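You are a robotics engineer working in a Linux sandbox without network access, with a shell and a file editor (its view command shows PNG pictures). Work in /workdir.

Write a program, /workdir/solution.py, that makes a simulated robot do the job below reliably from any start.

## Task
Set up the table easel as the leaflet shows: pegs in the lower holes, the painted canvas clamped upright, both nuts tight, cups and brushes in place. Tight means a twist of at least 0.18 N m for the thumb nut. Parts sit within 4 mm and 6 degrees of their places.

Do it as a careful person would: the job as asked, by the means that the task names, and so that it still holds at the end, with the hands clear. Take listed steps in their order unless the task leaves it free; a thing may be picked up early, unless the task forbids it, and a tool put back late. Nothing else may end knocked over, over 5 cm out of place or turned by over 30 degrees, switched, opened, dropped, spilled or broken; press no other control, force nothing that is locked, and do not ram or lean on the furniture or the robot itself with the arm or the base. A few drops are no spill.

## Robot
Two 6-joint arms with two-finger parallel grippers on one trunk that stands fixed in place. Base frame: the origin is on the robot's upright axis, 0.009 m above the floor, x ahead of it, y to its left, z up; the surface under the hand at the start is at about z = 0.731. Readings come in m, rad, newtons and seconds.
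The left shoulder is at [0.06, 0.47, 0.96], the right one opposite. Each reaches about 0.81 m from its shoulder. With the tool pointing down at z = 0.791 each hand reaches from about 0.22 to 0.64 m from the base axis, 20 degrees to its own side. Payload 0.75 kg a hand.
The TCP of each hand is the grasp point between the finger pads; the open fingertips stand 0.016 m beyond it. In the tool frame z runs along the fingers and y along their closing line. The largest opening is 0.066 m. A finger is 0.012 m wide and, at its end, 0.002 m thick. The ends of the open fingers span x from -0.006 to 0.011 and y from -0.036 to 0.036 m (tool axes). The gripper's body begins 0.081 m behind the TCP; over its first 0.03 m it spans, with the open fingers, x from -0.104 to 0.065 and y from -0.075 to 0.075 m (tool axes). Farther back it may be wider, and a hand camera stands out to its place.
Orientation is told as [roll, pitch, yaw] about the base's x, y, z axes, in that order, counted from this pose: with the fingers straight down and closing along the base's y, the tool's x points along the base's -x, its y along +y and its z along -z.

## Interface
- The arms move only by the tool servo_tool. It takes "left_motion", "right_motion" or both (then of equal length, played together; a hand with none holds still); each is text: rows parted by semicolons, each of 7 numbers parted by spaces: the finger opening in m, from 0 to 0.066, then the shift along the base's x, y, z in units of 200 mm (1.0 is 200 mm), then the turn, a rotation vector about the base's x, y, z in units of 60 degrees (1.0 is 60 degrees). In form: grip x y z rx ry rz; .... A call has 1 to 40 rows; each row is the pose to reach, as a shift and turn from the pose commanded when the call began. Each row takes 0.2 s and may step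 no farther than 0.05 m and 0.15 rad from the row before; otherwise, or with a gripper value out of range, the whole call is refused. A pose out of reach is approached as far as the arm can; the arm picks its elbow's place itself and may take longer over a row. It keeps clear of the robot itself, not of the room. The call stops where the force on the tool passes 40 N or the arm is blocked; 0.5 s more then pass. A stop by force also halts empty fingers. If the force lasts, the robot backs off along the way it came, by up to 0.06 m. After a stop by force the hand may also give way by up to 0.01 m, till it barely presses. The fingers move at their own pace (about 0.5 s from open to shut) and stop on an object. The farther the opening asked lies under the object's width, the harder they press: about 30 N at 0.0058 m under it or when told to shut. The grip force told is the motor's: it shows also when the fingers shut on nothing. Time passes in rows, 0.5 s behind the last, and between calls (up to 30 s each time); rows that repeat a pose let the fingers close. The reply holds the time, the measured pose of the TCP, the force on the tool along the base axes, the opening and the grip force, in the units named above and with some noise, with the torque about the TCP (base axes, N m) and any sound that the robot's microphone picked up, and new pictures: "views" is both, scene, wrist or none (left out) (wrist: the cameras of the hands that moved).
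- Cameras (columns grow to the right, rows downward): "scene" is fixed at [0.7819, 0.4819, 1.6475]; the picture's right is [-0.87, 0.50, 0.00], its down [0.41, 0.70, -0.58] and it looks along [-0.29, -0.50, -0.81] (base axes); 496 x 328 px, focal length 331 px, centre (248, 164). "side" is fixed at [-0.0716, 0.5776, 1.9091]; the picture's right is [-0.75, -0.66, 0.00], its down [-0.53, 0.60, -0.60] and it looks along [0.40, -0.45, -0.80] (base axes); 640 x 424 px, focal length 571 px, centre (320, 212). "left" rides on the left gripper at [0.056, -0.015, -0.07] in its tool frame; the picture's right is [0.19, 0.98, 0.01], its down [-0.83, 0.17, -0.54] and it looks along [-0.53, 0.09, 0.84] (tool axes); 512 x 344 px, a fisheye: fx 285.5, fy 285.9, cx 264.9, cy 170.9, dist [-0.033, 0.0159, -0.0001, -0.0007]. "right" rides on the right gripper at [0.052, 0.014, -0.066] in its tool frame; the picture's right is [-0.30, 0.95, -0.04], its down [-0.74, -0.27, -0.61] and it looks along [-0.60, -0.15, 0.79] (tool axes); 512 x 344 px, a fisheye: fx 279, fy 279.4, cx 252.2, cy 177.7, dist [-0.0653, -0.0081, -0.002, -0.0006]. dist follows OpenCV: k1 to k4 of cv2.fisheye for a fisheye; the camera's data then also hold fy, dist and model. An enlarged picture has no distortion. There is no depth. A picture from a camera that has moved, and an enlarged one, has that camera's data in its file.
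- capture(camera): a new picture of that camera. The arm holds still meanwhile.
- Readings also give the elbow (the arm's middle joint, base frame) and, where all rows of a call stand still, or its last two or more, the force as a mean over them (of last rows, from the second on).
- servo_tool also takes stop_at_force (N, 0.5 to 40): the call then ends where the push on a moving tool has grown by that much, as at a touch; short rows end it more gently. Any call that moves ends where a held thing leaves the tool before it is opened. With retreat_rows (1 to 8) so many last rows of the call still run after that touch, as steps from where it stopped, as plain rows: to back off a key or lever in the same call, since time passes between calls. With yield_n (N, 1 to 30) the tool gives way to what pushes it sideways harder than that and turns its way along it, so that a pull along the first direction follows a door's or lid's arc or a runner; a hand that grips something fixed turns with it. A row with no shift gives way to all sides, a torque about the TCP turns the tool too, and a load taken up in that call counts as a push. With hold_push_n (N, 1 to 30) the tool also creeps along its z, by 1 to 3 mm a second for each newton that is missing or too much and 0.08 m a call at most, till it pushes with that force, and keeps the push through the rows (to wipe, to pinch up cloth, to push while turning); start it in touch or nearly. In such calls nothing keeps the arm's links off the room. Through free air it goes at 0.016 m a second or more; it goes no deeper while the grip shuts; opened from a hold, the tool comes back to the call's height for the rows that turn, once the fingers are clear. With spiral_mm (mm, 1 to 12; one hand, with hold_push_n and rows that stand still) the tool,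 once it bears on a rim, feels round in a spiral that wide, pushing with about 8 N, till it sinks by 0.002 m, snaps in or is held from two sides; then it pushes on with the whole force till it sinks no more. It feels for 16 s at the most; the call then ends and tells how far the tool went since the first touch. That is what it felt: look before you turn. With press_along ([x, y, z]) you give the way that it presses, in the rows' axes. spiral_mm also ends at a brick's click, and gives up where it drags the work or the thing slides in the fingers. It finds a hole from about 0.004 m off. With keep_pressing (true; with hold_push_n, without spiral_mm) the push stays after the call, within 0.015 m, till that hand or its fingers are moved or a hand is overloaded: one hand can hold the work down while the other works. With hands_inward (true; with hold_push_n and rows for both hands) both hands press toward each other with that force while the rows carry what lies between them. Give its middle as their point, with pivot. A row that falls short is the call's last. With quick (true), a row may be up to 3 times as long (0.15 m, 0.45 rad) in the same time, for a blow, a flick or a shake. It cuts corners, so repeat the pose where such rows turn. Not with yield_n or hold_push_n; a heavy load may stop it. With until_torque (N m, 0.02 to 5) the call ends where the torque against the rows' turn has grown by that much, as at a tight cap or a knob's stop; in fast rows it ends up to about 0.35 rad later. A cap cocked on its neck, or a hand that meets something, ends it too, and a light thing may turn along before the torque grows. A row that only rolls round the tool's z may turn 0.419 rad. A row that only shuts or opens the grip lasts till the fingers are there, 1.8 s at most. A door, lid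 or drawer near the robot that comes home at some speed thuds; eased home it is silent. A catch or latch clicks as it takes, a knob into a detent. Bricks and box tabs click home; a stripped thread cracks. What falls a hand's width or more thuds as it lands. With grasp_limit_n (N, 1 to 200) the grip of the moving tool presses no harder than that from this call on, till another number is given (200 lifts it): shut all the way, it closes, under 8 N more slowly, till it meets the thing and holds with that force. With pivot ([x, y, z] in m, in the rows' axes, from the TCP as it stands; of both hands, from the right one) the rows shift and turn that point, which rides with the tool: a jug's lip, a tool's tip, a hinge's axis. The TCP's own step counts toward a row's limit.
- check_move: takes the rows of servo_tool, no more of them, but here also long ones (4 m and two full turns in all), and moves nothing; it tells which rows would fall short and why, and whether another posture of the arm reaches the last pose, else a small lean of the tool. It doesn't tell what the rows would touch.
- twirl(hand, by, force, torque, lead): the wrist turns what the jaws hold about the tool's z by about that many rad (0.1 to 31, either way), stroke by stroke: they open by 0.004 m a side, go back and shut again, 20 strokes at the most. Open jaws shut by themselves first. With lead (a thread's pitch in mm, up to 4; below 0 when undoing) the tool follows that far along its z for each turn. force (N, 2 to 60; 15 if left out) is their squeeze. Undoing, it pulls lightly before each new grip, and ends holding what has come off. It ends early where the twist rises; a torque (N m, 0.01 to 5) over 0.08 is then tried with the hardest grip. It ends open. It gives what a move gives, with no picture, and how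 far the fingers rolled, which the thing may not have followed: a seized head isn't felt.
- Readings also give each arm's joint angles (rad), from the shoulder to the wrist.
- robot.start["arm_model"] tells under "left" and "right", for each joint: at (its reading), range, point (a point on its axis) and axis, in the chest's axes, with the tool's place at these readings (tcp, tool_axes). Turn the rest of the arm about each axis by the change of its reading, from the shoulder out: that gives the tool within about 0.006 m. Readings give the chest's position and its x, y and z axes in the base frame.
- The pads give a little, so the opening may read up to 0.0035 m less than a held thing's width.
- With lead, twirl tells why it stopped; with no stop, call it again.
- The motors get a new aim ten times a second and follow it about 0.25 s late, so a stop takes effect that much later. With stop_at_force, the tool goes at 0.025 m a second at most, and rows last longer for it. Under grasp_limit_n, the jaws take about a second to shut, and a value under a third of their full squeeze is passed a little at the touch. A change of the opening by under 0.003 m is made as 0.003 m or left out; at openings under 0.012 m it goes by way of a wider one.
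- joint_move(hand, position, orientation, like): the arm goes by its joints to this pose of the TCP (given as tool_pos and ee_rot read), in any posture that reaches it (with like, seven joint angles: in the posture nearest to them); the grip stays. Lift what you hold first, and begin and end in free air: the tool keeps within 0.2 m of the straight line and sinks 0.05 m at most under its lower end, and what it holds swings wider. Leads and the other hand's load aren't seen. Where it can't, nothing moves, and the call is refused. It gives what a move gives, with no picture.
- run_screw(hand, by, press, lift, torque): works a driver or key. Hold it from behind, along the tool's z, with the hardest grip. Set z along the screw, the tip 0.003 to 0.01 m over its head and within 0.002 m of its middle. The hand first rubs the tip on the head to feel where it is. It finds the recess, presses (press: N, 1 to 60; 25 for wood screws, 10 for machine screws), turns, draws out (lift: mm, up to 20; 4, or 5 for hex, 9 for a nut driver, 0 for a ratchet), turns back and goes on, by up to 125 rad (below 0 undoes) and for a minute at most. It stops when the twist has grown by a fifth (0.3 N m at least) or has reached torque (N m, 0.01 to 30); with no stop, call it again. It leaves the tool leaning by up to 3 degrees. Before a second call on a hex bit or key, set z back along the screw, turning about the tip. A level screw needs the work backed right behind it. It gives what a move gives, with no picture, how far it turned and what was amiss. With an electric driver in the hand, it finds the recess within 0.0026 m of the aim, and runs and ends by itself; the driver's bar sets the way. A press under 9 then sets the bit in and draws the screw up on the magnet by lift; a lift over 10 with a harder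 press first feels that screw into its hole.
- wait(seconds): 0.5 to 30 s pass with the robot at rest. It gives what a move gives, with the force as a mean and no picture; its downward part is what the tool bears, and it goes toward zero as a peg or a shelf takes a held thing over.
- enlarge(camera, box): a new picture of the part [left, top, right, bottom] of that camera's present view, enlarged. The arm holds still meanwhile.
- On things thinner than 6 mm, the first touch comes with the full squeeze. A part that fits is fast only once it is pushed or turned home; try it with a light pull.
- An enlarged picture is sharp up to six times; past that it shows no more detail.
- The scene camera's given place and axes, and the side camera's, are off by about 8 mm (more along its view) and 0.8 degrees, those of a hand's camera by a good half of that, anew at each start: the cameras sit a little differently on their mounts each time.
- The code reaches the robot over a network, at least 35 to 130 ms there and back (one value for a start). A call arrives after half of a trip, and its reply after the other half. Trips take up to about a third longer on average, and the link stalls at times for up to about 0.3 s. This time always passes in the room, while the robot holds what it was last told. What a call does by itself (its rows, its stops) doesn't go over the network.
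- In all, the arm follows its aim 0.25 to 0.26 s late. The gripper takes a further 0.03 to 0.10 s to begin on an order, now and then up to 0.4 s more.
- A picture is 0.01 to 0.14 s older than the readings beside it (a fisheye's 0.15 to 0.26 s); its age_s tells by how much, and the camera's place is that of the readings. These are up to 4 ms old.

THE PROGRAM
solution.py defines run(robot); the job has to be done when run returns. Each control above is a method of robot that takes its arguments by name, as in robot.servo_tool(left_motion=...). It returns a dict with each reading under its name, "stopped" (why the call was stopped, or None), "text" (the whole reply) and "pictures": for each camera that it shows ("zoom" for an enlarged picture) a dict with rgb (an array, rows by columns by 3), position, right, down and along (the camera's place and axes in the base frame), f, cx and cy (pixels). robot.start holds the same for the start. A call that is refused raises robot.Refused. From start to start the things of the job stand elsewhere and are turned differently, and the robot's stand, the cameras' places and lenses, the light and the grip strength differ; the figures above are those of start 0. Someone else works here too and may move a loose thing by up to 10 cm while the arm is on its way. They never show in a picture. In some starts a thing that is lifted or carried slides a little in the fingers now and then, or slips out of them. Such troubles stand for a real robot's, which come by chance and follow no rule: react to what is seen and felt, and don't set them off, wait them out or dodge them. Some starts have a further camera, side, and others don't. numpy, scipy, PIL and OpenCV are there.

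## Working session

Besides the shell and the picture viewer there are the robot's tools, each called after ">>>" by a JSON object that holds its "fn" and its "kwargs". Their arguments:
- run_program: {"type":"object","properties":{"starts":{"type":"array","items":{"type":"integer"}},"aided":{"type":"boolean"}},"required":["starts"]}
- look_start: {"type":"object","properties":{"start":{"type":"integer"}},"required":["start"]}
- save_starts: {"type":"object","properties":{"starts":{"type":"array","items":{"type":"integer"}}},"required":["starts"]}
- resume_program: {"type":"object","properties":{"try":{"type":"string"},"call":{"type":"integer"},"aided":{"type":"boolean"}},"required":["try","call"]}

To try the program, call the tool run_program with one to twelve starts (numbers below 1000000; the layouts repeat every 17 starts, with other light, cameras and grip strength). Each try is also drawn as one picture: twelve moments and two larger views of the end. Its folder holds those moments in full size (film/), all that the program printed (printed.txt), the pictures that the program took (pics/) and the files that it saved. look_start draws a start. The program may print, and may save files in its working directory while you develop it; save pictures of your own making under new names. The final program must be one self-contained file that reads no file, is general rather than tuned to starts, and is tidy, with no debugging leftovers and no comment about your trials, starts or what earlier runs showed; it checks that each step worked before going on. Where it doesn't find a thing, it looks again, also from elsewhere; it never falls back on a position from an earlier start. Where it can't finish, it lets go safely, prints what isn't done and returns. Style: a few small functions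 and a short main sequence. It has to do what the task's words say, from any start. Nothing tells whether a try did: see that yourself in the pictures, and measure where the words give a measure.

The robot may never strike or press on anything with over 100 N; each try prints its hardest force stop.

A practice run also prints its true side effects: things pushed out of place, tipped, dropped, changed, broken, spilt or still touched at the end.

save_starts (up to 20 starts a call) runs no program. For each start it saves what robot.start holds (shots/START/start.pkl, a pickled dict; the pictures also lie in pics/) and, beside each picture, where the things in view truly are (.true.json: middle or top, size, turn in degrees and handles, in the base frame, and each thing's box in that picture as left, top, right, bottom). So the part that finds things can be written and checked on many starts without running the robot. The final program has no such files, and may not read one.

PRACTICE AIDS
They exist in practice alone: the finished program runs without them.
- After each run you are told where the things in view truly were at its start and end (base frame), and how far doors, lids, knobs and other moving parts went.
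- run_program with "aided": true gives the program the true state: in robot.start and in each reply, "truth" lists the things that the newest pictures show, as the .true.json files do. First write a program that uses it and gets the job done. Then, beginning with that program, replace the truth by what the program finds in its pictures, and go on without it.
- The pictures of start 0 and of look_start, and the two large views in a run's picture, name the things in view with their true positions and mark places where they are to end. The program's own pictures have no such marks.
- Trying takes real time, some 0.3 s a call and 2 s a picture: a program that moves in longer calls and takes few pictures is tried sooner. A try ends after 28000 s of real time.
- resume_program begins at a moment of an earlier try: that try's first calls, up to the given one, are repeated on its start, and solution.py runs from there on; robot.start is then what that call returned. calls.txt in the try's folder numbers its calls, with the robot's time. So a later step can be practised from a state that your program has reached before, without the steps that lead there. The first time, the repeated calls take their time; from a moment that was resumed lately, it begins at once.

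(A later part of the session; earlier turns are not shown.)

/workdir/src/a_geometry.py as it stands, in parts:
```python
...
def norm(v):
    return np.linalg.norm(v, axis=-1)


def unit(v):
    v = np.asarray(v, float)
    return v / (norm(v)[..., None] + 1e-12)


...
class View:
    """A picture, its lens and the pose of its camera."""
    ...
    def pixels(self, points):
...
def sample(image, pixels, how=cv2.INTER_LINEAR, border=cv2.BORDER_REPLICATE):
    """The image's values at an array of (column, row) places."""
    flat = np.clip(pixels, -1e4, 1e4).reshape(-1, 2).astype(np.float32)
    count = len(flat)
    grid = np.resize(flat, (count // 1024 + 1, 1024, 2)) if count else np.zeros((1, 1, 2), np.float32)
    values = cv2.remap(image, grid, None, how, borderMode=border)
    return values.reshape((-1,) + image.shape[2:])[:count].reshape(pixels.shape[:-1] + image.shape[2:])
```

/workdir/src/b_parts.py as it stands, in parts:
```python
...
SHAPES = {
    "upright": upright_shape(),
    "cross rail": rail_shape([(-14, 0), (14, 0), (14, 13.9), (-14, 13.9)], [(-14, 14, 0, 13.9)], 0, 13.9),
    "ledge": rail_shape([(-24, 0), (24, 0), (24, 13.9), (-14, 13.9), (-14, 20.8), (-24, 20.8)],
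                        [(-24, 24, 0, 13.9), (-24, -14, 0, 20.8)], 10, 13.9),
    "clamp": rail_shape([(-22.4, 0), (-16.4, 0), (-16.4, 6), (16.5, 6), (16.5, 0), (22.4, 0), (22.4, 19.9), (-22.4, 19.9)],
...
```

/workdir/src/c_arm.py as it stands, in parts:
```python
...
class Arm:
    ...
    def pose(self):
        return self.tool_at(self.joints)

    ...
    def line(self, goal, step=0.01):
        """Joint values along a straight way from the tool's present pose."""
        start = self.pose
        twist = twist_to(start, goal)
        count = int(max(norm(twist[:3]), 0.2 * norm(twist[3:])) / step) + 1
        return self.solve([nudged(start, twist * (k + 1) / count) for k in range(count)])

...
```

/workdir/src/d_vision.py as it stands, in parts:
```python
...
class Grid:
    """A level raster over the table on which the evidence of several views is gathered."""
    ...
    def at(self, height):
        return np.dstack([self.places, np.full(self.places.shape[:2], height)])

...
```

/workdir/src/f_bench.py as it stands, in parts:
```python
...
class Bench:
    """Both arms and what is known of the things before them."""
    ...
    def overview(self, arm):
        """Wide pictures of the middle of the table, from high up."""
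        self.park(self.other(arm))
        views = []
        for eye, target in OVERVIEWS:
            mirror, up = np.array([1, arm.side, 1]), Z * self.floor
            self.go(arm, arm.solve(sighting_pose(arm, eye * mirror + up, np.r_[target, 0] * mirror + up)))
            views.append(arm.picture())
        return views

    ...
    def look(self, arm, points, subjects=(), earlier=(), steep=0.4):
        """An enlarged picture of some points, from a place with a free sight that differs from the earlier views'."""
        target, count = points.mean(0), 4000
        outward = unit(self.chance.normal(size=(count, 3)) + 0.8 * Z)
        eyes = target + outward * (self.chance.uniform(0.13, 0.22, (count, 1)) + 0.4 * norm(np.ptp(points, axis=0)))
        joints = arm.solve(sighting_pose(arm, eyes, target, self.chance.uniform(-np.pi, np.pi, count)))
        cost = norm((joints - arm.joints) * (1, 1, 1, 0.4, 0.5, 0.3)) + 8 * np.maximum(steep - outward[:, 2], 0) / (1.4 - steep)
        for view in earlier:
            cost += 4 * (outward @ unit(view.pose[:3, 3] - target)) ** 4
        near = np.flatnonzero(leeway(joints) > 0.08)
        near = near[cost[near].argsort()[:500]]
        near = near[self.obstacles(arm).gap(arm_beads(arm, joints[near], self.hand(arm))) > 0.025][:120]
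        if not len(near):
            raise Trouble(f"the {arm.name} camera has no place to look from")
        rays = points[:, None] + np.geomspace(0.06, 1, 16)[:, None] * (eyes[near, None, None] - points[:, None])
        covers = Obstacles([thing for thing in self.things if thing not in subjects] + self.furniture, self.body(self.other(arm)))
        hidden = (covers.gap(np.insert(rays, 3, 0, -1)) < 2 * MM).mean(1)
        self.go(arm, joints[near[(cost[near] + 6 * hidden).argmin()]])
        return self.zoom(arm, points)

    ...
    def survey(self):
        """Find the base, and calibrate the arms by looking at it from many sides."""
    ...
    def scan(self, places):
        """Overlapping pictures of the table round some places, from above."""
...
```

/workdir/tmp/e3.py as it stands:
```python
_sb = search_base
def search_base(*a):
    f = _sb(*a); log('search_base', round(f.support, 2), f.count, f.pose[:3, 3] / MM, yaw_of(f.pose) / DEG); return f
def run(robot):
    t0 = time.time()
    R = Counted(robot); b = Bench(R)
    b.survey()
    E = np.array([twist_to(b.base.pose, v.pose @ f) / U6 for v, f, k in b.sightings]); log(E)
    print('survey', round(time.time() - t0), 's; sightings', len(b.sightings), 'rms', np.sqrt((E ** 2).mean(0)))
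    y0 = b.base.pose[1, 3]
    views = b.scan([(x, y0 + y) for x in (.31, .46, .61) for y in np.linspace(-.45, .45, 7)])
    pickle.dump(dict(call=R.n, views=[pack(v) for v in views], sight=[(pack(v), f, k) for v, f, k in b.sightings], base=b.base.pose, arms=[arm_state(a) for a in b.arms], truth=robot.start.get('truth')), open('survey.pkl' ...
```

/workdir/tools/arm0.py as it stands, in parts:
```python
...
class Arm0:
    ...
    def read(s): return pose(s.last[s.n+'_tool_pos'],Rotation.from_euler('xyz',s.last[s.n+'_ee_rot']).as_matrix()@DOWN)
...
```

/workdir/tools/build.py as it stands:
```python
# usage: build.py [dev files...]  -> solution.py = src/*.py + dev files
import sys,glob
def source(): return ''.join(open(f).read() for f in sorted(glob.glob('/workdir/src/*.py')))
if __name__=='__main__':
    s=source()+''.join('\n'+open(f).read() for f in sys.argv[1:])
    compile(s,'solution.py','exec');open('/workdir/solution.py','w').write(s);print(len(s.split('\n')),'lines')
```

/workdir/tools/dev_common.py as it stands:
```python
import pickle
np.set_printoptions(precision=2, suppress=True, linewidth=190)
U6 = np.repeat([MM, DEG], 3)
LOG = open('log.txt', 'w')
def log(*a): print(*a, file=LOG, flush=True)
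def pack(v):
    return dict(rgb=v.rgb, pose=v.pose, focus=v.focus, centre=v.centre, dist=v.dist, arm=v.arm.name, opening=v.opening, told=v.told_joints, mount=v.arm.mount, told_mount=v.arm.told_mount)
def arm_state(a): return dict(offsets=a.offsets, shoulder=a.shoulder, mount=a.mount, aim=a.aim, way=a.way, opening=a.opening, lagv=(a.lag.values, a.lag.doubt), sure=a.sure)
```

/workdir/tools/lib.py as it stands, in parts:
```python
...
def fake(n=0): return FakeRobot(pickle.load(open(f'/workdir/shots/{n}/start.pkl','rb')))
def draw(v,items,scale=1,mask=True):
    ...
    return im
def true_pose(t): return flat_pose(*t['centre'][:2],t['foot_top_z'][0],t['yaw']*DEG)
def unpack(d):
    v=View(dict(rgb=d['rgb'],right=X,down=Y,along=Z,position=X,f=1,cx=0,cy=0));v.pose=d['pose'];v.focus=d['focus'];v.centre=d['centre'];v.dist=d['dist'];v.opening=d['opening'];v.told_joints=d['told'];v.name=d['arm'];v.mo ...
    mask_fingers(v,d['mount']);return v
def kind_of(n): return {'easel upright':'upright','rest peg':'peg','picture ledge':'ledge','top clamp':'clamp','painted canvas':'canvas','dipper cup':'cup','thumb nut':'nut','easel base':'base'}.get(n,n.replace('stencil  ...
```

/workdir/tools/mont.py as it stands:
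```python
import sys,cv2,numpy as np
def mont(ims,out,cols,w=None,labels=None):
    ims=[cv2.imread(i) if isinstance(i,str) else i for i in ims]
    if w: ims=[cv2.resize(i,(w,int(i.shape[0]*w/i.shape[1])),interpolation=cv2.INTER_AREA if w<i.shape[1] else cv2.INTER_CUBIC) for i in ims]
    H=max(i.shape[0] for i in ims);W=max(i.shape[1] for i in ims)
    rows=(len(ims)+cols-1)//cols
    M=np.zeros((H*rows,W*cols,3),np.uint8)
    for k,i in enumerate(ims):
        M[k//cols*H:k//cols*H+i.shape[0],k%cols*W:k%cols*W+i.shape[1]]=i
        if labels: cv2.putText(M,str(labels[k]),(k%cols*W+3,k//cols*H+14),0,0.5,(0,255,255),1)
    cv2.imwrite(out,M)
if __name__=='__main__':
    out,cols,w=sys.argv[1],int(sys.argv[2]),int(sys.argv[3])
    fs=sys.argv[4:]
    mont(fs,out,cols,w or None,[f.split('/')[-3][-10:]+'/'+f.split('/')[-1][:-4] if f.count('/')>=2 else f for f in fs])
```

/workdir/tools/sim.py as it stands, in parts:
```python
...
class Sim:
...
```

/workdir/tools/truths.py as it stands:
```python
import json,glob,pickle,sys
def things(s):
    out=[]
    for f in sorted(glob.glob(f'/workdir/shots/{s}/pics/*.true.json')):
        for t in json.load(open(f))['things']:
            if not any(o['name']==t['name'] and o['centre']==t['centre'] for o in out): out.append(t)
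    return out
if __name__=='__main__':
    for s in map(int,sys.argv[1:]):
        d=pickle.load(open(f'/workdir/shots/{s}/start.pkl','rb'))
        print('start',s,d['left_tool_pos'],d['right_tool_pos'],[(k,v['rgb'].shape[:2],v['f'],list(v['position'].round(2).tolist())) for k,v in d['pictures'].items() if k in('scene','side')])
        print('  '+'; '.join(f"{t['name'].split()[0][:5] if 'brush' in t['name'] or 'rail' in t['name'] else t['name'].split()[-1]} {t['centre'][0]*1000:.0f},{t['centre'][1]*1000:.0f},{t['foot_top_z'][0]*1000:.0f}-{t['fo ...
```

```bash
cd /workdir && python - <<'E'
p='src/f_bench.py'; s=open(p).read()
s=s.replace('''        target, count = points.mean(0), 4000
        outward = unit(self.chance.normal(size=(count, 3)) + 0.8 * Z)
        eyes = target + outward * (self.chance.uniform(0.13, 0.22, (count, 1)) + 0.4 * norm(np.ptp(points, axis=0)))
''','''        target, count = points.mean(0), 6000
        outward = unit(self.chance.normal(size=(count, 3)) + 2 * steep * Z)
        far = 0.13 + 0.26 * self.chance.uniform(size=count) ** 2
        eyes = target + outward * (far[:, None] + 0.4 * norm(np.ptp(points, axis=0)))
''').replace('''        cost = norm((joints - arm.joints) * (1, 1, 1, 0.4, 0.5, 0.3)) + 8 * np.maximum(steep - outward[:, 2], 0) / (1.4 - steep)
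''','''        cost = norm((joints - arm.joints) * (1, 1, 1, 0.4, 0.5, 0.3)) + 25 * np.maximum(far - 0.2, 0)
        cost += 8 * np.maximum(steep - outward[:, 2], 0) / (1.4 - steep)
''').replace('''near = near[cost[near].argsort()[:500]]''','''near = near[cost[near].argsort()]''')
open(p,'w').write(s)
E
cat > tmp/s2.py <<'E'
exec(open('/workdir/tools/sim.py').read())
for n,y0 in ((2,.069),(8,-.158)):
    R=Sim(n); b=Bench(R); t=time.time()
    b.overview(b.arms[0]); b.overview(b.arms[1])
    V=b.scan([(x, y0 + y) for x in (.31, .46, .61) for y in np.linspace(-.45, .45, 7)])
    print(time.time()-t,R.n); print(np.array([v.pose[:3,3]-Z*b.floor for v in V]).reshape(7,9))
E
python tmp/s2.py
```

```text
6.154016017913818 39
[[ 0.3  -0.27  0.29  0.47 -0.5   0.3   0.6  -0.33  0.4 ]
 [ 0.22 -0.16  0.28  0.45 -0.28  0.28  0.54 -0.22  0.39]
 [ 0.24 -0.02  0.27  0.45 -0.18  0.28  0.47 -0.02  0.37]
 [ 0.24  0.16  0.29  0.47  0.13  0.28  0.57  0.19  0.39]
 [ 0.23  0.13  0.28  0.47  0.31  0.28  0.54  0.16  0.4 ]
 [ 0.31  0.47  0.27  0.43  0.3   0.3   0.65  0.43  0.38]
 [ 0.28  0.62  0.29  0.42  0.41  0.29  0.57  0.56  0.39]]
6.273535966873169 37
[[ 0.4  -0.56  0.28  0.43 -0.73  0.29  0.63 -0.59  0.39]
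 [ 0.3  -0.35  0.29  0.43 -0.57  0.28  0.58 -0.4   0.39]
 [ 0.28 -0.2   0.28  0.45 -0.4   0.28  0.52 -0.33  0.39]
 [ 0.24 -0.07  0.28  0.47 -0.22  0.28  0.56 -0.18  0.4 ]
 [ 0.25  0.06  0.29  0.45 -0.12  0.28  0.43  0.03  0.34]
 [ 0.26  0.24  0.28  0.45  0.08  0.28  0.56  0.26  0.39]
 [ 0.2   0.29  0.28  0.48  0.24  0.28  0.57  0.33  0.39]]
```

```bash
cd /workdir && python tools/build.py tools/dev_common.py tools/dev_setup.py tmp/e3.py
```

```text
1560 lines
```

>>> {"fn": "run_program", "kwargs": {"starts": [17,20,21,24,25,27,28,29,31,32], "aided": true}}

```text
start 17: the program did not end by itself; ended at 127 s after 60 calls; force stops 0; side effects: none; picture: runs/036_start17/film.png
truly, at the start (base frame, m): easel base middle [0.469, -0.031, 0.768], turned -83.0 degrees; easel upright middle [0.635, 0.056, 0.854], turned 87.0 degrees; rest peg middle [0.364, -0.325, 0.754], turned -155.0 degrees; easel upright middle [0.603, -0.083, 0.854], turned 98.0 degrees; rest peg middle [0.355, 0.012, 0.754], turned 116.0 degrees; cross rail middle [0.375, 0.284, 0.744], turned 65.0 degrees; picture ledge middle [0.467, 0.24, 0.747], turned 76.0 degrees; top clamp middle [0.567, 0.263, 0.747], turned -106.0 degrees; head rail middle [0.663, 0.224, 0.743], turned -98.0 degrees; painted canvas middle [0.623, -0.319, 0.787], turned 87.0 degrees; dipper cup middle [0.415, -0.284, 0.756], turned 107.0 degrees; dipper cup middle [0.499, -0.517, 0.75], turned -92.0 degrees; blue stencil brush middle [0.53, -0.293, 0.797], turned -135.0 degrees; green stencil brush middle [0.514, -0.401, 0.792], turned -108.0 degrees; yellow stencil brush middle [0.503, -0.238, 0.787], turned -61.0 degrees; thumb nut middle [0.336, -0.142, 0.744], turned -28.0 degrees
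truly, at the end (base frame, m): easel base middle [0.469, -0.031, 0.768], turned -83.0 degrees; easel upright middle [0.635, 0.056, 0.854], turned 87.0 degrees; rest peg middle [0.364, -0.325, 0.754], turned -155.0 degrees; easel upright middle [0.603, -0.083, 0.854], turned 98.0 degrees; rest peg middle [0.355, 0.012, 0.754], turned 116.0 degrees; cross rail middle [0.375, 0.284, 0.744], turned 65.0 degrees; picture ledge middle [0.467, 0.24, 0.747], turned 76.0 degrees; top clamp middle [0.567, 0.263, 0.747], turned -106.0 degrees; head rail middle [0.663, 0.224, 0.743], turned -98.0 degrees; painted canvas middle [0.623, -0.319, 0.787], turned 87.0 degrees; dipper cup middle [0.415, -0.284, 0.756], turned 107.0 degrees; dipper cup middle [0.499, -0.517, 0.75], turned -92.0 degrees; blue stencil brush middle [0.53, -0.293, 0.797], turned -135.0 degrees; green stencil brush middle [0.514, -0.401, 0.792], turned -108.0 degrees; yellow stencil brush middle [0.503, -0.238, 0.787], turned -61.0 degrees; thumb nut middle [0.336, -0.142, 0.744], turned -28.0 degrees
survey 273 s; sightings 16 rms [0.25 0.16 0.34 0.09 0.14 0.04]

start 20: the program did not end by itself; ended at 122 s after 61 calls; force stops 0; side effects: none; picture: runs/036_start20/film.png
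truly, at the start (base frame, m): easel base middle [0.416, -0.03, 0.783], turned -93.0 degrees; easel upright middle [0.598, 0.081, 0.869], turned 85.0 degrees; rest peg middle [0.305, -0.033, 0.768], turned 102.0 degrees; easel upright middle [0.587, -0.059, 0.869], turned 85.0 degrees; rest peg middle [0.286, -0.228, 0.768], turned 96.0 degrees; cross rail middle [0.341, 0.265, 0.758], turned 66.0 degrees; picture ledge middle [0.445, 0.237, 0.762], turned 100.0 degrees; top clamp middle [0.533, 0.221, 0.761], turned 83.0 degrees; head rail middle [0.617, 0.339, 0.757], turned 154.0 degrees; painted canvas middle [0.578, -0.294, 0.801], turned 85.0 degrees; dipper cup middle [0.351, -0.268, 0.77], turned -24.0 degrees; dipper cup middle [0.42, -0.451, 0.764], turned -45.0 degrees; blue stencil brush middle [0.478, -0.286, 0.812], turned -66.0 degrees; green stencil brush middle [0.483, -0.221, 0.807], turned -146.0 degrees; yellow stencil brush middle [0.451, -0.36, 0.802], turned 47.0 degrees; thumb nut middle [0.414, -0.275, 0.759], turned -113.0 degrees
truly, at the end (base frame, m): easel base middle [0.416, -0.03, 0.783], turned -93.0 degrees; easel upright middle [0.598, 0.081, 0.869], turned 85.0 degrees; rest peg middle [0.305, -0.033, 0.768], turned 102.0 degrees; easel upright middle [0.587, -0.059, 0.869], turned 85.0 degrees; rest peg middle [0.286, -0.228, 0.768], turned 96.0 degrees; cross rail middle [0.341, 0.265, 0.758], turned 66.0 degrees; picture ledge middle [0.445, 0.237, 0.762], turned 100.0 degrees; top clamp middle [0.533, 0.221, 0.761], turned 83.0 degrees; head rail middle [0.617, 0.339, 0.757], turned 154.0 degrees; painted canvas middle [0.578, -0.294, 0.801], turned 85.0 degrees; dipper cup middle [0.351, -0.268, 0.77], turned -24.0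 degrees; dipper cup middle [0.42, -0.451, 0.764], turned -45.0 degrees; blue stencil brush middle [0.478, -0.286, 0.812], turned -66.0 degrees; green stencil brush middle [0.483, -0.221, 0.807], turned -146.0 degrees; yellow stencil brush middle [0.451, -0.36, 0.802], turned 47.0 degrees; thumb nut middle [0.414, -0.275, 0.759], turned -113.0 degrees
survey 143 s; sightings 16 rms [0.17 0.19 0.41 0.06 0.09 0.03]

start 21: the program ran to its end; ended at 262 s after 130 calls; force stops 0; side effects: none; picture: runs/036_start21/film.png
truly, at the start (base frame, m): easel base middle [0.417, 0.066, 0.782], turned -83.0 degrees; easel upright middle [0.565, 0.19, 0.868], turned 80.0 degrees; rest peg middle [0.324, -0.067, 0.768], turned -16.0 degrees; easel upright middle [0.586, 0.052, 0.868], turned 103.0 degrees; rest peg middle [0.464, -0.142, 0.768], turned -51.0 degrees; cross rail middle [0.275, 0.289, 0.758], turned -96.0 degrees; picture ledge middle [0.47, 0.36, 0.761], turned -69.0 degrees; top clamp middle [0.368, 0.324, 0.761], turned 86.0 degrees; head rail middle [0.581, 0.395, 0.757], turned -14.0 degrees; painted canvas middle [0.627, -0.21, 0.801], turned 95.0 degrees; dipper cup middle [0.45, -0.186, 0.77], turned -147.0 degrees; dipper cup middle [0.534, -0.34, 0.77], turned -142.0 degrees; blue stencil brush middle [0.526, -0.306, 0.811], turned 147.0 degrees; green stencil brush middle [0.526, -0.132, 0.806], turned 49.0 degrees; yellow stencil brush middle [0.508, -0.237, 0.801], turned 49.0 degrees; thumb nut middle [0.572, -0.212, 0.758], turned -111.0 degrees
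truly, at the end (base frame, m): easel base middle [0.417, 0.066, 0.782], turned -83.0 degrees; easel upright middle [0.565, 0.19, 0.868], turned 80.0 degrees; rest peg middle [0.324, -0.067, 0.768], turned -16.0 degrees; easel upright middle [0.586, 0.052, 0.868], turned 103.0 degrees; rest peg middle [0.464, -0.142, 0.768], turned -51.0 degrees; cross rail middle [0.275, 0.289, 0.758], turned -96.0 degrees; picture ledge middle [0.47, 0.36, 0.761], turned -69.0 degrees; top clamp middle [0.368, 0.324, 0.761], turned 86.0 degrees; head rail middle [0.581, 0.395, 0.757], turned -14.0 degrees; painted canvas middle [0.627, -0.21, 0.801], turned 95.0 degrees; dipper cup middle [0.45, -0.186, 0.77], turned -147.0 degrees; dipper cup middle [0.534, -0.34, 0.77], turned -142.0 degrees; blue stencil brush middle [0.526, -0.306, 0.811], turned 147.0 degrees; green stencil brush middle [0.526, -0.132, 0.806], turned 49.0 degrees; yellow stencil brush middle [0.508, -0.237, 0.801], turned 49.0 degrees; thumb nut middle [0.572, -0.212, 0.758], turned -111.0 degrees
survey 148 s; sightings 16 rms [0.18 0.33 0.23 0.09 0.19 0.05]

start 24: the program ran to its end; ended at 308 s after 132 calls; force stops 0; side effects: none; picture: runs/036_start24/film.png
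truly, at the start (base frame, m): easel base middle [0.373, -0.008, 0.771], turned -87.0 degrees; easel upright middle [0.572, 0.103, 0.858], turned 88.0 degrees; rest peg middle [0.594, -0.341, 0.757], turned -36.0 degrees; easel upright middle [0.567, -0.037, 0.858], turned 88.0 degrees; rest peg middle [0.334, -0.288, 0.757], turned -79.0 degrees; cross rail middle [0.31, 0.292, 0.747], turned 86.0 degrees; picture ledge middle [0.402, 0.28, 0.751], turned 83.0 degrees; top clamp middle [0.485, 0.259, 0.75], turned 93.0 degrees; head rail middle [0.575, 0.267, 0.746], turned 101.0 degrees; painted canvas middle [0.568, -0.272, 0.79], turned 88.0 degrees; dipper cup middle [0.262, -0.061, 0.757], turned -17.0 degrees; dipper cup middle [0.423, -0.391, 0.759], turned -89.0 degrees; blue stencil brush middle [0.453, -0.247, 0.801], turned -156.0 degrees; green stencil brush middle [0.47, -0.203, 0.796], turned 160.0 degrees; yellow stencil brush middle [0.465, -0.333, 0.791], turned 52.0 degrees; thumb nut middle [0.259, -0.396, 0.742], turned -125.0 degrees
truly, at the end (base frame, m): easel base middle [0.373, -0.008, 0.771], turned -87.0 degrees; easel upright middle [0.572, 0.103, 0.858], turned 88.0 degrees; rest peg middle [0.594, -0.341, 0.757], turned -36.0 degrees; easel upright middle [0.567, -0.037, 0.858], turned 88.0 degrees; rest peg middle [0.334, -0.288, 0.757], turned -79.0 degrees; cross rail middle [0.31, 0.292, 0.747], turned 86.0 degrees; picture ledge middle [0.402, 0.28, 0.751], turned 83.0 degrees; top clamp middle [0.485, 0.259, 0.75], turned 93.0 degrees; head rail middle [0.575, 0.267, 0.746], turned 101.0 degrees; painted canvas middle [0.568, -0.272, 0.79], turned 88.0 degrees; dipper cup middle [0.262, -0.061, 0.757], turned -17.0 degrees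; dipper cup middle [0.423, -0.391, 0.759], turned -89.0 degrees; blue stencil brush middle [0.453, -0.247, 0.801], turned -156.0 degrees; green stencil brush middle [0.47, -0.203, 0.796], turned 160.0 degrees; yellow stencil brush middle [0.465, -0.333, 0.791], turned 52.0 degrees; thumb nut middle [0.259, -0.396, 0.742], turned -125.0 degrees
survey 385 s; sightings 15 rms [0.15 0.13 0.27 0.07 0.13 0.02]

start 25: the program ran to its end; ended at 291 s after 131 calls; force stops 0; side effects: none; picture: runs/036_start25/film.png
truly, at the start (base frame, m): easel base middle [0.424, -0.158, 0.781], turned -72.0 degrees; easel upright middle [0.576, -0.032, 0.867], turned 87.0 degrees; rest peg middle [0.284, -0.07, 0.767], turned -51.0 degrees; easel upright middle [0.569, -0.172, 0.867], turned -96.0 degrees; rest peg middle [0.499, -0.415, 0.767], turned -54.0 degrees; cross rail middle [0.302, 0.176, 0.757], turned 86.0 degrees; picture ledge middle [0.425, 0.164, 0.76], turned 81.0 degrees; top clamp middle [0.517, 0.159, 0.76], turned -82.0 degrees; head rail middle [0.595, 0.209, 0.756], turned 132.0 degrees; painted canvas middle [0.568, -0.407, 0.8], turned 87.0 degrees; dipper cup middle [0.285, -0.118, 0.769], turned 32.0 degrees; dipper cup middle [0.367, -0.482, 0.769], turned -72.0 degrees; blue stencil brush middle [0.468, -0.402, 0.81], turned 85.0 degrees; green stencil brush middle [0.449, -0.33, 0.805], turned -77.0 degrees; yellow stencil brush middle [0.465, -0.467, 0.8], turned -9.0 degrees; thumb nut middle [0.285, -0.283, 0.757], turned -3.0 degrees
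truly, at the end (base frame, m): easel base middle [0.424, -0.158, 0.781], turned -72.0 degrees; easel upright middle [0.576, -0.032, 0.867], turned 87.0 degrees; rest peg middle [0.284, -0.07, 0.767], turned -51.0 degrees; easel upright middle [0.569, -0.172, 0.867], turned -96.0 degrees; rest peg middle [0.499, -0.415, 0.767], turned -54.0 degrees; cross rail middle [0.302, 0.176, 0.757], turned 86.0 degrees; picture ledge middle [0.425, 0.164, 0.76], turned 81.0 degrees; top clamp middle [0.517, 0.159, 0.76], turned -82.0 degrees; head rail middle [0.595, 0.209, 0.756], turned 132.0 degrees; painted canvas middle [0.568, -0.407, 0.8], turned 87.0 degrees; dipper cup middle [0.285, -0.118, 0.769], turned 32.0 degrees; dipper cup middle [0.367, -0.482, 0.769], turned -72.0 degrees; blue stencil brush middle [0.468, -0.402, 0.81], turned 85.0 degrees; green stencil brush middle [0.449, -0.33, 0.805], turned -77.0 degrees; yellow stencil brush middle [0.465, -0.467, 0.8], turned -9.0 degrees; thumb nut middle [0.285, -0.283, 0.757], turned -3.0 degrees
survey 135 s; sightings 16 rms [0.24 0.47 0.59 0.12 0.17 0.05]

start 27: the program did not end by itself; ended at 146 s after 70 calls; force stops 0; side effects: none; picture: runs/036_start27/film.png
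truly, at the start (base frame, m): easel base middle [0.416, -0.008, 0.771], turned -88.0 degrees; easel upright middle [0.581, 0.099, 0.857], turned -84.0 degrees; rest peg middle [0.493, -0.237, 0.757], turned 52.0 degrees; easel upright middle [0.569, -0.037, 0.857], turned 100.0 degrees; rest peg middle [0.306, -0.231, 0.751], turned -9.0 degrees; cross rail middle [0.305, 0.254, 0.747], turned -93.0 degrees; picture ledge middle [0.487, 0.246, 0.75], turned 110.0 degrees; top clamp middle [0.377, 0.248, 0.75], turned -93.0 degrees; head rail middle [0.562, 0.278, 0.746], turned 96.0 degrees; painted canvas middle [0.631, -0.273, 0.79], turned 96.0 degrees; dipper cup middle [0.444, -0.286, 0.759], turned -112.0 degrees; dipper cup middle [0.586, -0.357, 0.759], turned -108.0 degrees; blue stencil brush middle [0.539, -0.348, 0.8], turned 111.0 degrees; green stencil brush middle [0.527, -0.308, 0.795], turned 158.0 degrees; yellow stencil brush middle [0.525, -0.219, 0.79], turned 69.0 degrees; thumb nut middle [0.325, -0.333, 0.745], turned -5.0 degrees
truly, at the end (base frame, m): easel base middle [0.416, -0.008, 0.771], turned -88.0 degrees; easel upright middle [0.581, 0.099, 0.857], turned -84.0 degrees; rest peg middle [0.493, -0.237, 0.757], turned 52.0 degrees; easel upright middle [0.569, -0.037, 0.857], turned 100.0 degrees; rest peg middle [0.306, -0.231, 0.751], turned -9.0 degrees; cross rail middle [0.305, 0.254, 0.747], turned -93.0 degrees; picture ledge middle [0.487, 0.246, 0.75], turned 110.0 degrees; top clamp middle [0.377, 0.248, 0.75], turned -93.0 degrees; head rail middle [0.562, 0.278, 0.746], turned 96.0 degrees; painted canvas middle [0.631, -0.273, 0.79], turned 96.0 degrees; dipper cup middle [0.444, -0.286, 0.759], turned -112.0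 degrees; dipper cup middle [0.586, -0.357, 0.759], turned -108.0 degrees; blue stencil brush middle [0.539, -0.348, 0.8], turned 111.0 degrees; green stencil brush middle [0.527, -0.308, 0.795], turned 158.0 degrees; yellow stencil brush middle [0.525, -0.219, 0.79], turned 69.0 degrees; thumb nut middle [0.325, -0.333, 0.745], turned -5.0 degrees
survey 270 s; sightings 16 rms [0.17 0.25 0.54 0.1  0.12 0.04]

start 28: the program ran to its end; ended at 279 s after 135 calls; force stops 0; side effects: none; picture: runs/036_start28/film.png
truly, at the start (base frame, m): easel base middle [0.39, -0.057, 0.773], turned -87.0 degrees; easel upright middle [0.581, -0.012, 0.859], turned 78.0 degrees; rest peg middle [0.247, -0.331, 0.753], turned 107.0 degrees; easel upright middle [0.575, -0.155, 0.859], turned -90.0 degrees; rest peg middle [0.26, -0.363, 0.759], turned 64.0 degrees; cross rail middle [0.365, 0.249, 0.749], turned 73.0 degrees; picture ledge middle [0.648, 0.227, 0.752], turned -147.0 degrees; top clamp middle [0.509, 0.199, 0.752], turned -115.0 degrees; head rail middle [0.461, 0.221, 0.748], turned 64.0 degrees; painted canvas middle [0.56, -0.36, 0.792], turned 83.0 degrees; dipper cup middle [0.385, -0.245, 0.761], turned 139.0 degrees; dipper cup middle [0.498, -0.415, 0.761], turned -47.0 degrees; blue stencil brush middle [0.461, -0.348, 0.802], turned 18.0 degrees; green stencil brush middle [0.453, -0.413, 0.797], turned 41.0 degrees; yellow stencil brush middle [0.473, -0.259, 0.792], turned -147.0 degrees; thumb nut middle [0.403, -0.34, 0.749], turned 176.0 degrees
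truly, at the end (base frame, m): easel base middle [0.39, -0.057, 0.773], turned -87.0 degrees; easel upright middle [0.581, -0.012, 0.859], turned 78.0 degrees; rest peg middle [0.247, -0.331, 0.753], turned 107.0 degrees; easel upright middle [0.575, -0.155, 0.859], turned -90.0 degrees; rest peg middle [0.26, -0.363, 0.759], turned 64.0 degrees; cross rail middle [0.365, 0.249, 0.749], turned 73.0 degrees; picture ledge middle [0.648, 0.227, 0.752], turned -147.0 degrees; top clamp middle [0.509, 0.199, 0.752], turned -115.0 degrees; head rail middle [0.461, 0.221, 0.748], turned 64.0 degrees; painted canvas middle [0.56, -0.36, 0.792], turned 83.0 degrees; dipper cup middle [0.385, -0.245, 0.761], turned 139.0 degrees; dipper cup middle [0.498, -0.415, 0.761], turned -47.0 degrees; blue stencil brush middle [0.461, -0.348, 0.802], turned 18.0 degrees; green stencil brush middle [0.453, -0.413, 0.797], turned 41.0 degrees; yellow stencil brush middle [0.473, -0.259, 0.792], turned -147.0 degrees; thumb nut middle [0.403, -0.34, 0.749], turned 176.0 degrees
survey 381 s; sightings 16 rms [0.16 0.19 0.5  0.07 0.13 0.04]

start 29: the program ran to its end; ended at 297 s after 129 calls; force stops 0; side effects: none; picture: runs/036_start29/film.png
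truly, at the start (base frame, m): easel base middle [0.391, -0.045, 0.771], turned 107.0 degrees; easel upright middle [0.617, 0.047, 0.857], turned 92.0 degrees; rest peg middle [0.472, -0.289, 0.757], turned 6.0 degrees; easel upright middle [0.593, -0.11, 0.857], turned 88.0 degrees; rest peg middle [0.324, -0.233, 0.757], turned -167.0 degrees; cross rail middle [0.354, 0.242, 0.747], turned -100.0 degrees; picture ledge middle [0.44, 0.248, 0.75], turned -95.0 degrees; top clamp middle [0.552, 0.205, 0.75], turned 106.0 degrees; head rail middle [0.673, 0.262, 0.745], turned 23.0 degrees; painted canvas middle [0.622, -0.328, 0.79], turned 89.0 degrees; dipper cup middle [0.564, -0.297, 0.759], turned -42.0 degrees; dipper cup middle [0.594, -0.427, 0.759], turned -91.0 degrees; blue stencil brush middle [0.501, -0.319, 0.8], turned 25.0 degrees; green stencil brush middle [0.512, -0.283, 0.795], turned 172.0 degrees; yellow stencil brush middle [0.522, -0.413, 0.79], turned -123.0 degrees; thumb nut middle [0.308, -0.328, 0.743], turned -51.0 degrees
truly, at the end (base frame, m): easel base middle [0.391, -0.045, 0.771], turned 107.0 degrees; easel upright middle [0.617, 0.047, 0.857], turned 92.0 degrees; rest peg middle [0.472, -0.289, 0.757], turned 6.0 degrees; easel upright middle [0.593, -0.11, 0.857], turned 88.0 degrees; rest peg middle [0.324, -0.233, 0.757], turned -167.0 degrees; cross rail middle [0.354, 0.242, 0.747], turned -100.0 degrees; picture ledge middle [0.44, 0.248, 0.75], turned -95.0 degrees; top clamp middle [0.552, 0.205, 0.75], turned 106.0 degrees; head rail middle [0.673, 0.262, 0.745], turned 23.0 degrees; painted canvas middle [0.622, -0.328, 0.79], turned 89.0 degrees; dipper cup middle [0.564, -0.297, 0.759], turned -42.0 degrees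; dipper cup middle [0.594, -0.427, 0.759], turned -91.0 degrees; blue stencil brush middle [0.501, -0.319, 0.8], turned 25.0 degrees; green stencil brush middle [0.512, -0.283, 0.795], turned 172.0 degrees; yellow stencil brush middle [0.522, -0.413, 0.79], turned -123.0 degrees; thumb nut middle [0.308, -0.328, 0.743], turned -51.0 degrees
survey 383 s; sightings 16 rms [0.19 0.3  0.54 0.12 0.15 0.03]

start 31: the program crashed; ended at 181 s after 68 calls; force stops 0; side effects: none; picture: runs/036_start31/film.png
truly, at the start (base frame, m): easel base middle [0.423, -0.11, 0.786], turned 97.0 degrees; easel upright middle [0.552, 0.02, 0.873], turned 90.0 degrees; rest peg middle [0.271, -0.335, 0.772], turned -55.0 degrees; easel upright middle [0.552, -0.12, 0.873], turned 90.0 degrees; rest peg middle [0.282, -0.422, 0.772], turned 64.0 degrees; cross rail middle [0.327, 0.224, 0.762], turned 86.0 degrees; picture ledge middle [0.402, 0.194, 0.766], turned 91.0 degrees; top clamp middle [0.475, 0.216, 0.765], turned 98.0 degrees; head rail middle [0.581, 0.284, 0.761], turned -148.0 degrees; painted canvas middle [0.562, -0.355, 0.805], turned 90.0 degrees; dipper cup middle [0.296, -0.238, 0.774], turned 70.0 degrees; dipper cup middle [0.35, -0.536, 0.768], turned 12.0 degrees; blue stencil brush middle [0.442, -0.434, 0.816], turned -14.0 degrees; green stencil brush middle [0.484, -0.35, 0.811], turned 41.0 degrees; yellow stencil brush middle [0.462, -0.29, 0.806], turned 90.0 degrees; thumb nut middle [0.284, -0.154, 0.763], turned 24.0 degrees
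truly, at the end (base frame, m): easel base middle [0.423, -0.11, 0.786], turned 97.0 degrees; easel upright middle [0.552, 0.02, 0.873], turned 90.0 degrees; rest peg middle [0.271, -0.335, 0.772], turned -55.0 degrees; easel upright middle [0.552, -0.12, 0.873], turned 90.0 degrees; rest peg middle [0.282, -0.422, 0.772], turned 64.0 degrees; cross rail middle [0.327, 0.224, 0.762], turned 86.0 degrees; picture ledge middle [0.402, 0.194, 0.766], turned 91.0 degrees; top clamp middle [0.475, 0.216, 0.765], turned 98.0 degrees; head rail middle [0.581, 0.284, 0.761], turned -148.0 degrees; painted canvas middle [0.562, -0.355, 0.805], turned 90.0 degrees; dipper cup middle [0.296, -0.238, 0.774], turned 70.0 degrees; dipper cup middle [0.35, -0.536, 0.768], turned 12.0 degrees; blue stencil brush middle [0.442, -0.434, 0.816], turned -14.0 degrees; green stencil brush middle [0.484, -0.35, 0.811], turned 41.0 degrees; yellow stencil brush middle [0.462, -0.29, 0.806], turned 90.0 degrees; thumb nut middle [0.284, -0.154, 0.763], turned 24.0 degrees
survey 397 s; sightings 16 rms [0.14 0.28 0.34 0.07 0.1  0.07]
Traceback (most recent call last):
  File "solution.py", line 1558, in run
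    views = b.scan([(x, y0 + y) for x in (.31, .46, .61) for y in np.linspace(-.45, .45, 7)])
  File "solution.py", line 1299, in scan
    views.append(self.look(arm, square, self.things + self.furniture, views[-1:], steep=0.93))
                 ~~~~~~~~~^^^^^^^^^^^^^^^^^^^^^^^^^^^^^^^^^^^^^^^^^^^^^^^^^^^^^^^^^^^^^^^^^^^
  File "solution.py", line 1203, in look
    self.go(arm, joints[near[(cost[near] + 6 * hidden).argmin()]])
    ~~~~~~~^^^^^^^^^^^^^^^^^^^^^^^^^^^^^^^^^^^^^^^^^^^^^^^^^^^^^^^
  File "solution.py", line 1159, in go
    raise Trouble(f"the {arm.name} arm found no free way")
<run_path>.Trouble: the right arm found no free way

start 32: the program ran to its end; ended at 281 s after 133 calls; force stops 0; side effects: none; picture: runs/036_start32/film.png
truly, at the start (base frame, m): easel base middle [0.428, -0.025, 0.783], turned -77.0 degrees; easel upright middle [0.6, 0.1, 0.869], turned 96.0 degrees; rest peg middle [0.336, -0.11, 0.768], turned -2.0 degrees; easel upright middle [0.613, -0.039, 0.869], turned 96.0 degrees; rest peg middle [0.357, -0.273, 0.768], turned 49.0 degrees; cross rail middle [0.291, 0.297, 0.758], turned -67.0 degrees; picture ledge middle [0.385, 0.238, 0.762], turned 94.0 degrees; top clamp middle [0.489, 0.256, 0.761], turned 122.0 degrees; head rail middle [0.592, 0.388, 0.757], turned 10.0 degrees; painted canvas middle [0.644, -0.273, 0.801], turned 95.0 degrees; dipper cup middle [0.316, -0.177, 0.768], turned -15.0 degrees; dipper cup middle [0.591, -0.321, 0.77], turned 102.0 degrees; blue stencil brush middle [0.55, -0.346, 0.812], turned -106.0 degrees; green stencil brush middle [0.519, -0.236, 0.807], turned -168.0 degrees; yellow stencil brush middle [0.544, -0.282, 0.802], turned -39.0 degrees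; thumb nut middle [0.35, -0.435, 0.754], turned 18.0 degrees
truly, at the end (base frame, m): easel base middle [0.428, -0.025, 0.783], turned -77.0 degrees; easel upright middle [0.6, 0.1, 0.869], turned 96.0 degrees; rest peg middle [0.336, -0.11, 0.768], turned -2.0 degrees; easel upright middle [0.613, -0.039, 0.869], turned 96.0 degrees; rest peg middle [0.357, -0.273, 0.768], turned 49.0 degrees; cross rail middle [0.291, 0.297, 0.758], turned -67.0 degrees; picture ledge middle [0.385, 0.238, 0.762], turned 94.0 degrees; top clamp middle [0.489, 0.256, 0.761], turned 122.0 degrees; head rail middle [0.592, 0.388, 0.757], turned 10.0 degrees; painted canvas middle [0.644, -0.273, 0.801], turned 95.0 degrees; dipper cup middle [0.316, -0.177, 0.768], turned -15.0 degrees; dipper cup middle [0.591, -0.321, 0.77], turned 102.0 degrees; blue stencil brush middle [0.55, -0.346, 0.812], turned -106.0 degrees; green stencil brush middle [0.519, -0.236, 0.807], turned -168.0 degrees; yellow stencil brush middle [0.544, -0.282, 0.802], turned -39.0 degrees; thumb nut middle [0.35, -0.435, 0.754], turned 18.0 degrees
survey 381 s; sightings 16 rms [0.17 0.19 0.29 0.13 0.23 0.04]
```

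```bash
cd /workdir && free -m; cat /sys/fs/cgroup/memory.max /sys/fs/cgroup/memory.events 2>/dev/null; nproc; tail -3 runs/036_start31/log.txt | cut -c1-400; tail -3 runs/036_start31/calls.txt | cut -c1-300; tail -2 runs/036_start17/printed.txt; df -h /workdir | tail -1; du -sh runs
```

```text
               total        used        free      shared  buff/cache   available
Mem:            3984         354        3419          13         432        3630
Swap:              0           0           0
2
 [ 0.23 -0.27  0.   -0.07  0.07 -0.01]
 [ 0.06  0.35  0.35  0.11  0.04 -0.07]]
CALL 68 servo_tool  [('stopped', 'stopped in row 6 (right hand): the arm was blocked (hand on something outside); the commanded pose is now the measured one'), ('time_s', 181.4), ("right joints allow a turn about the tool's z of", [0.873, -5.236]), ('the right forearm leant on something, up to 11 N', ''), ('stops so far', 1), ('stopped in row 6 (right hand)', 'the arm was blocked (hand on somethin
66 178.6 s wait
67 178.9 s enlarge
68 181.4 s servo_tool
survey 273 s; sightings 16 rms [0.25 0.16 0.34 0.09 0.14 0.04]
/dev/vda        252G  2.5G   79G   4% /
991M	runs
```

```bash
cd /workdir && cat > tmp/v1.py <<'E'
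exec(open('/workdir/tools/lib.py').read())
S=pickle.load(open(sys.argv[1]+'/survey.pkl','rb'))
ims=[cv2.resize(draw(unpack(d),[]),(260,260),interpolation=cv2.INTER_AREA) for d in S['views']]
cv2.imwrite('tmp/m.png',np.hstack([np.vstack(ims[i:i+3]) for i in range(0,21,3)]))
E
python tmp/v1.py runs/036_start24
```

```text
(no output)
```

View /workdir/tmp/m.png

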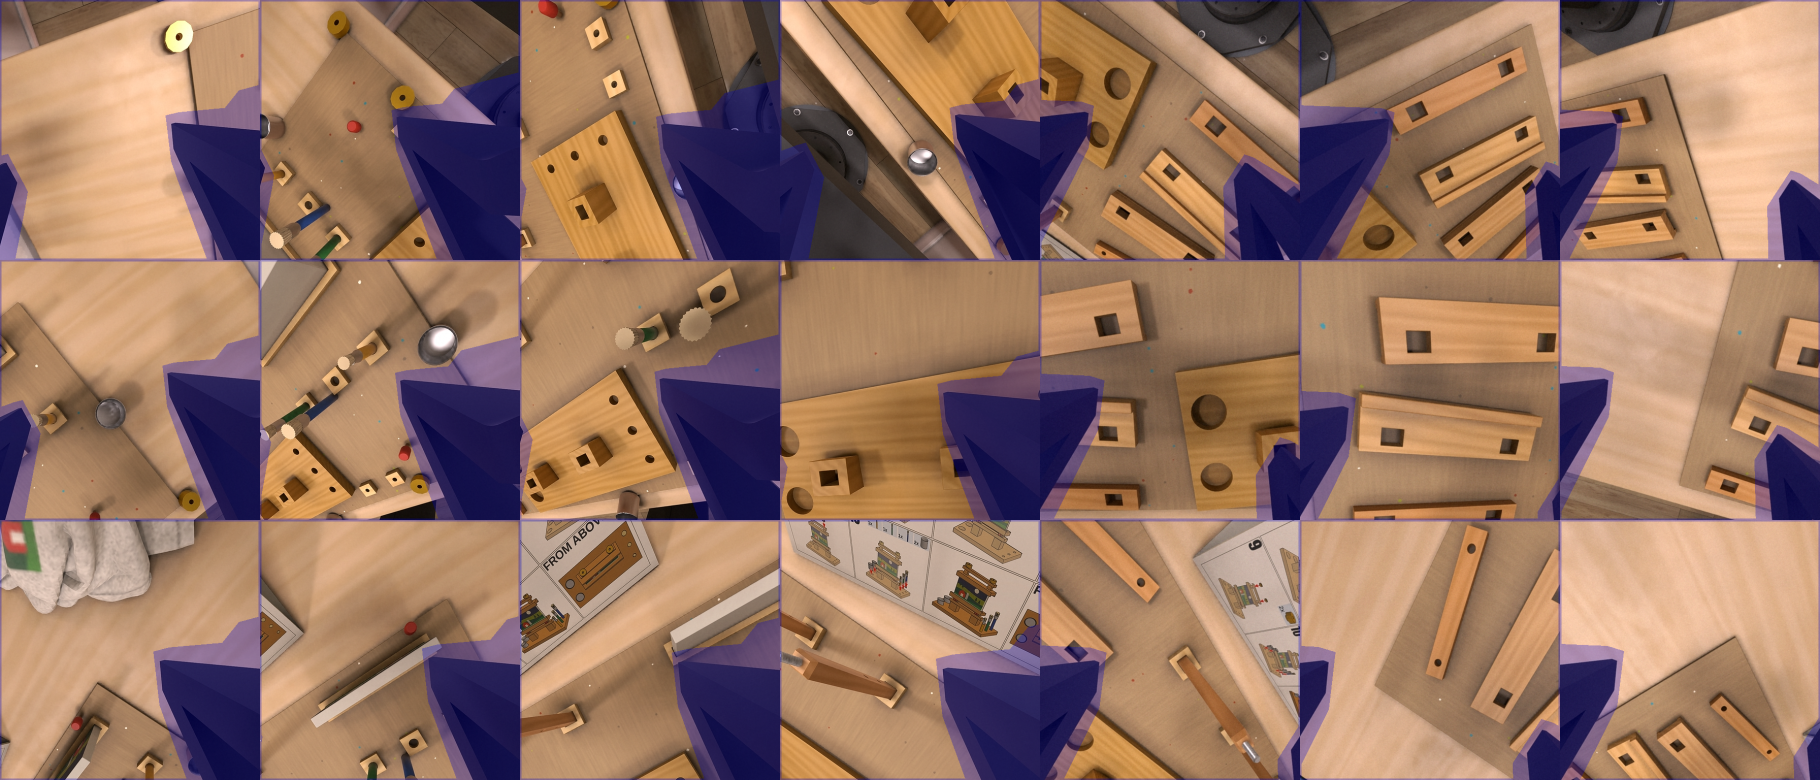

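```bash
cd /workdir && cat > tmp/v2.py <<'E'
exec(open('/workdir/tools/lib.py').read())
out=[]
for n,c in ((0,'side'),(14,'scene'),(8,'side'),(2,'side'),(4,'scene'),(11,'scene')):
    v=View(fake(n).start['pictures'][c]); import truths; T=truths.things(n); z=T[0]['foot_top_z'][0]-.006
    g=Grid((0.1,-1.0),(1.2,0.8),.003); im=sample(v.rgb,v.pixels(g.at(z)),border=0)[::-1,::-1,::-1].copy()
    for x in np.arange(.2,1.2,.2): r=int((1.2-x)/.003); cv2.line(im,(0,r),(999,r),(0,255,255)); cv2.putText(im,f'{x:.1f}',(0,r),0,.4,(0,255,255))
    for y in np.arange(-.8,.8,.2): c_=int((.8-y)/.003); cv2.line(im,(c_,0),(c_,999),(0,255,255)); cv2.putText(im,f'{y:.1f}',(c_,12),0,.4,(0,255,255))
    cv2.putText(im,str(n),(5,360),0,.7,(0,0,255),2); out.append(im)
cv2.imwrite('tmp/m.png',np.vstack([np.hstack(out[:3]),np.hstack(out[3:])]))
E
python tmp/v2.py
```

```text
(no output)
```

View /workdir/tmp/m.png

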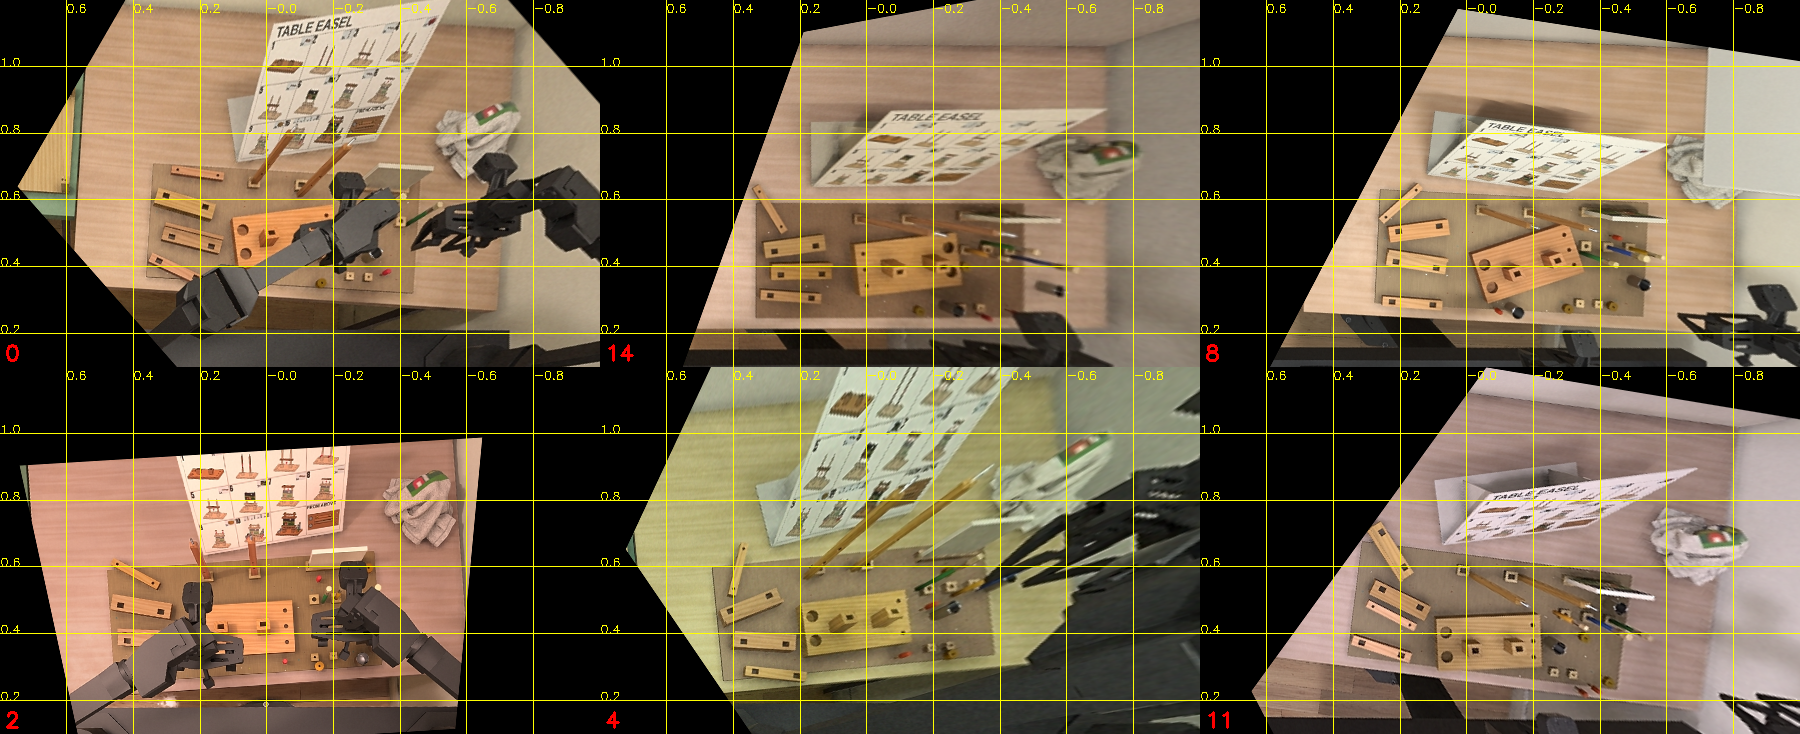

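```bash
cd /workdir && cat > tmp/v3.py <<'E'
exec(open('/workdir/tools/lib.py').read())
import truths
names={}
for n in sorted(int(os.path.basename(d)) for d in glob.glob('shots/*')):
    for t in truths.things(n):
        if kind_of(t['name']) not in SHAPES and 'base' not in t['name']: names.setdefault(t['name'],[]).append((n,t['centre'],t['size'],t['yaw']))
for k,v in names.items(): print(k,len(v),v[:3])
ims=[]
for n,c in ((8,'side'),(7,'side'),(1,'side'),(16,'side'),(11,'side'),(15,'scene')): ims.append(cv2.resize(fake(n).start['pictures'][c]['rgb'][...,::-1],(600,400)))
cv2.imwrite('tmp/m.png',np.vstack([np.hstack(ims[:3]),np.hstack(ims[3:])]))
E
python tmp/v3.py
```

```text
(no output)
```

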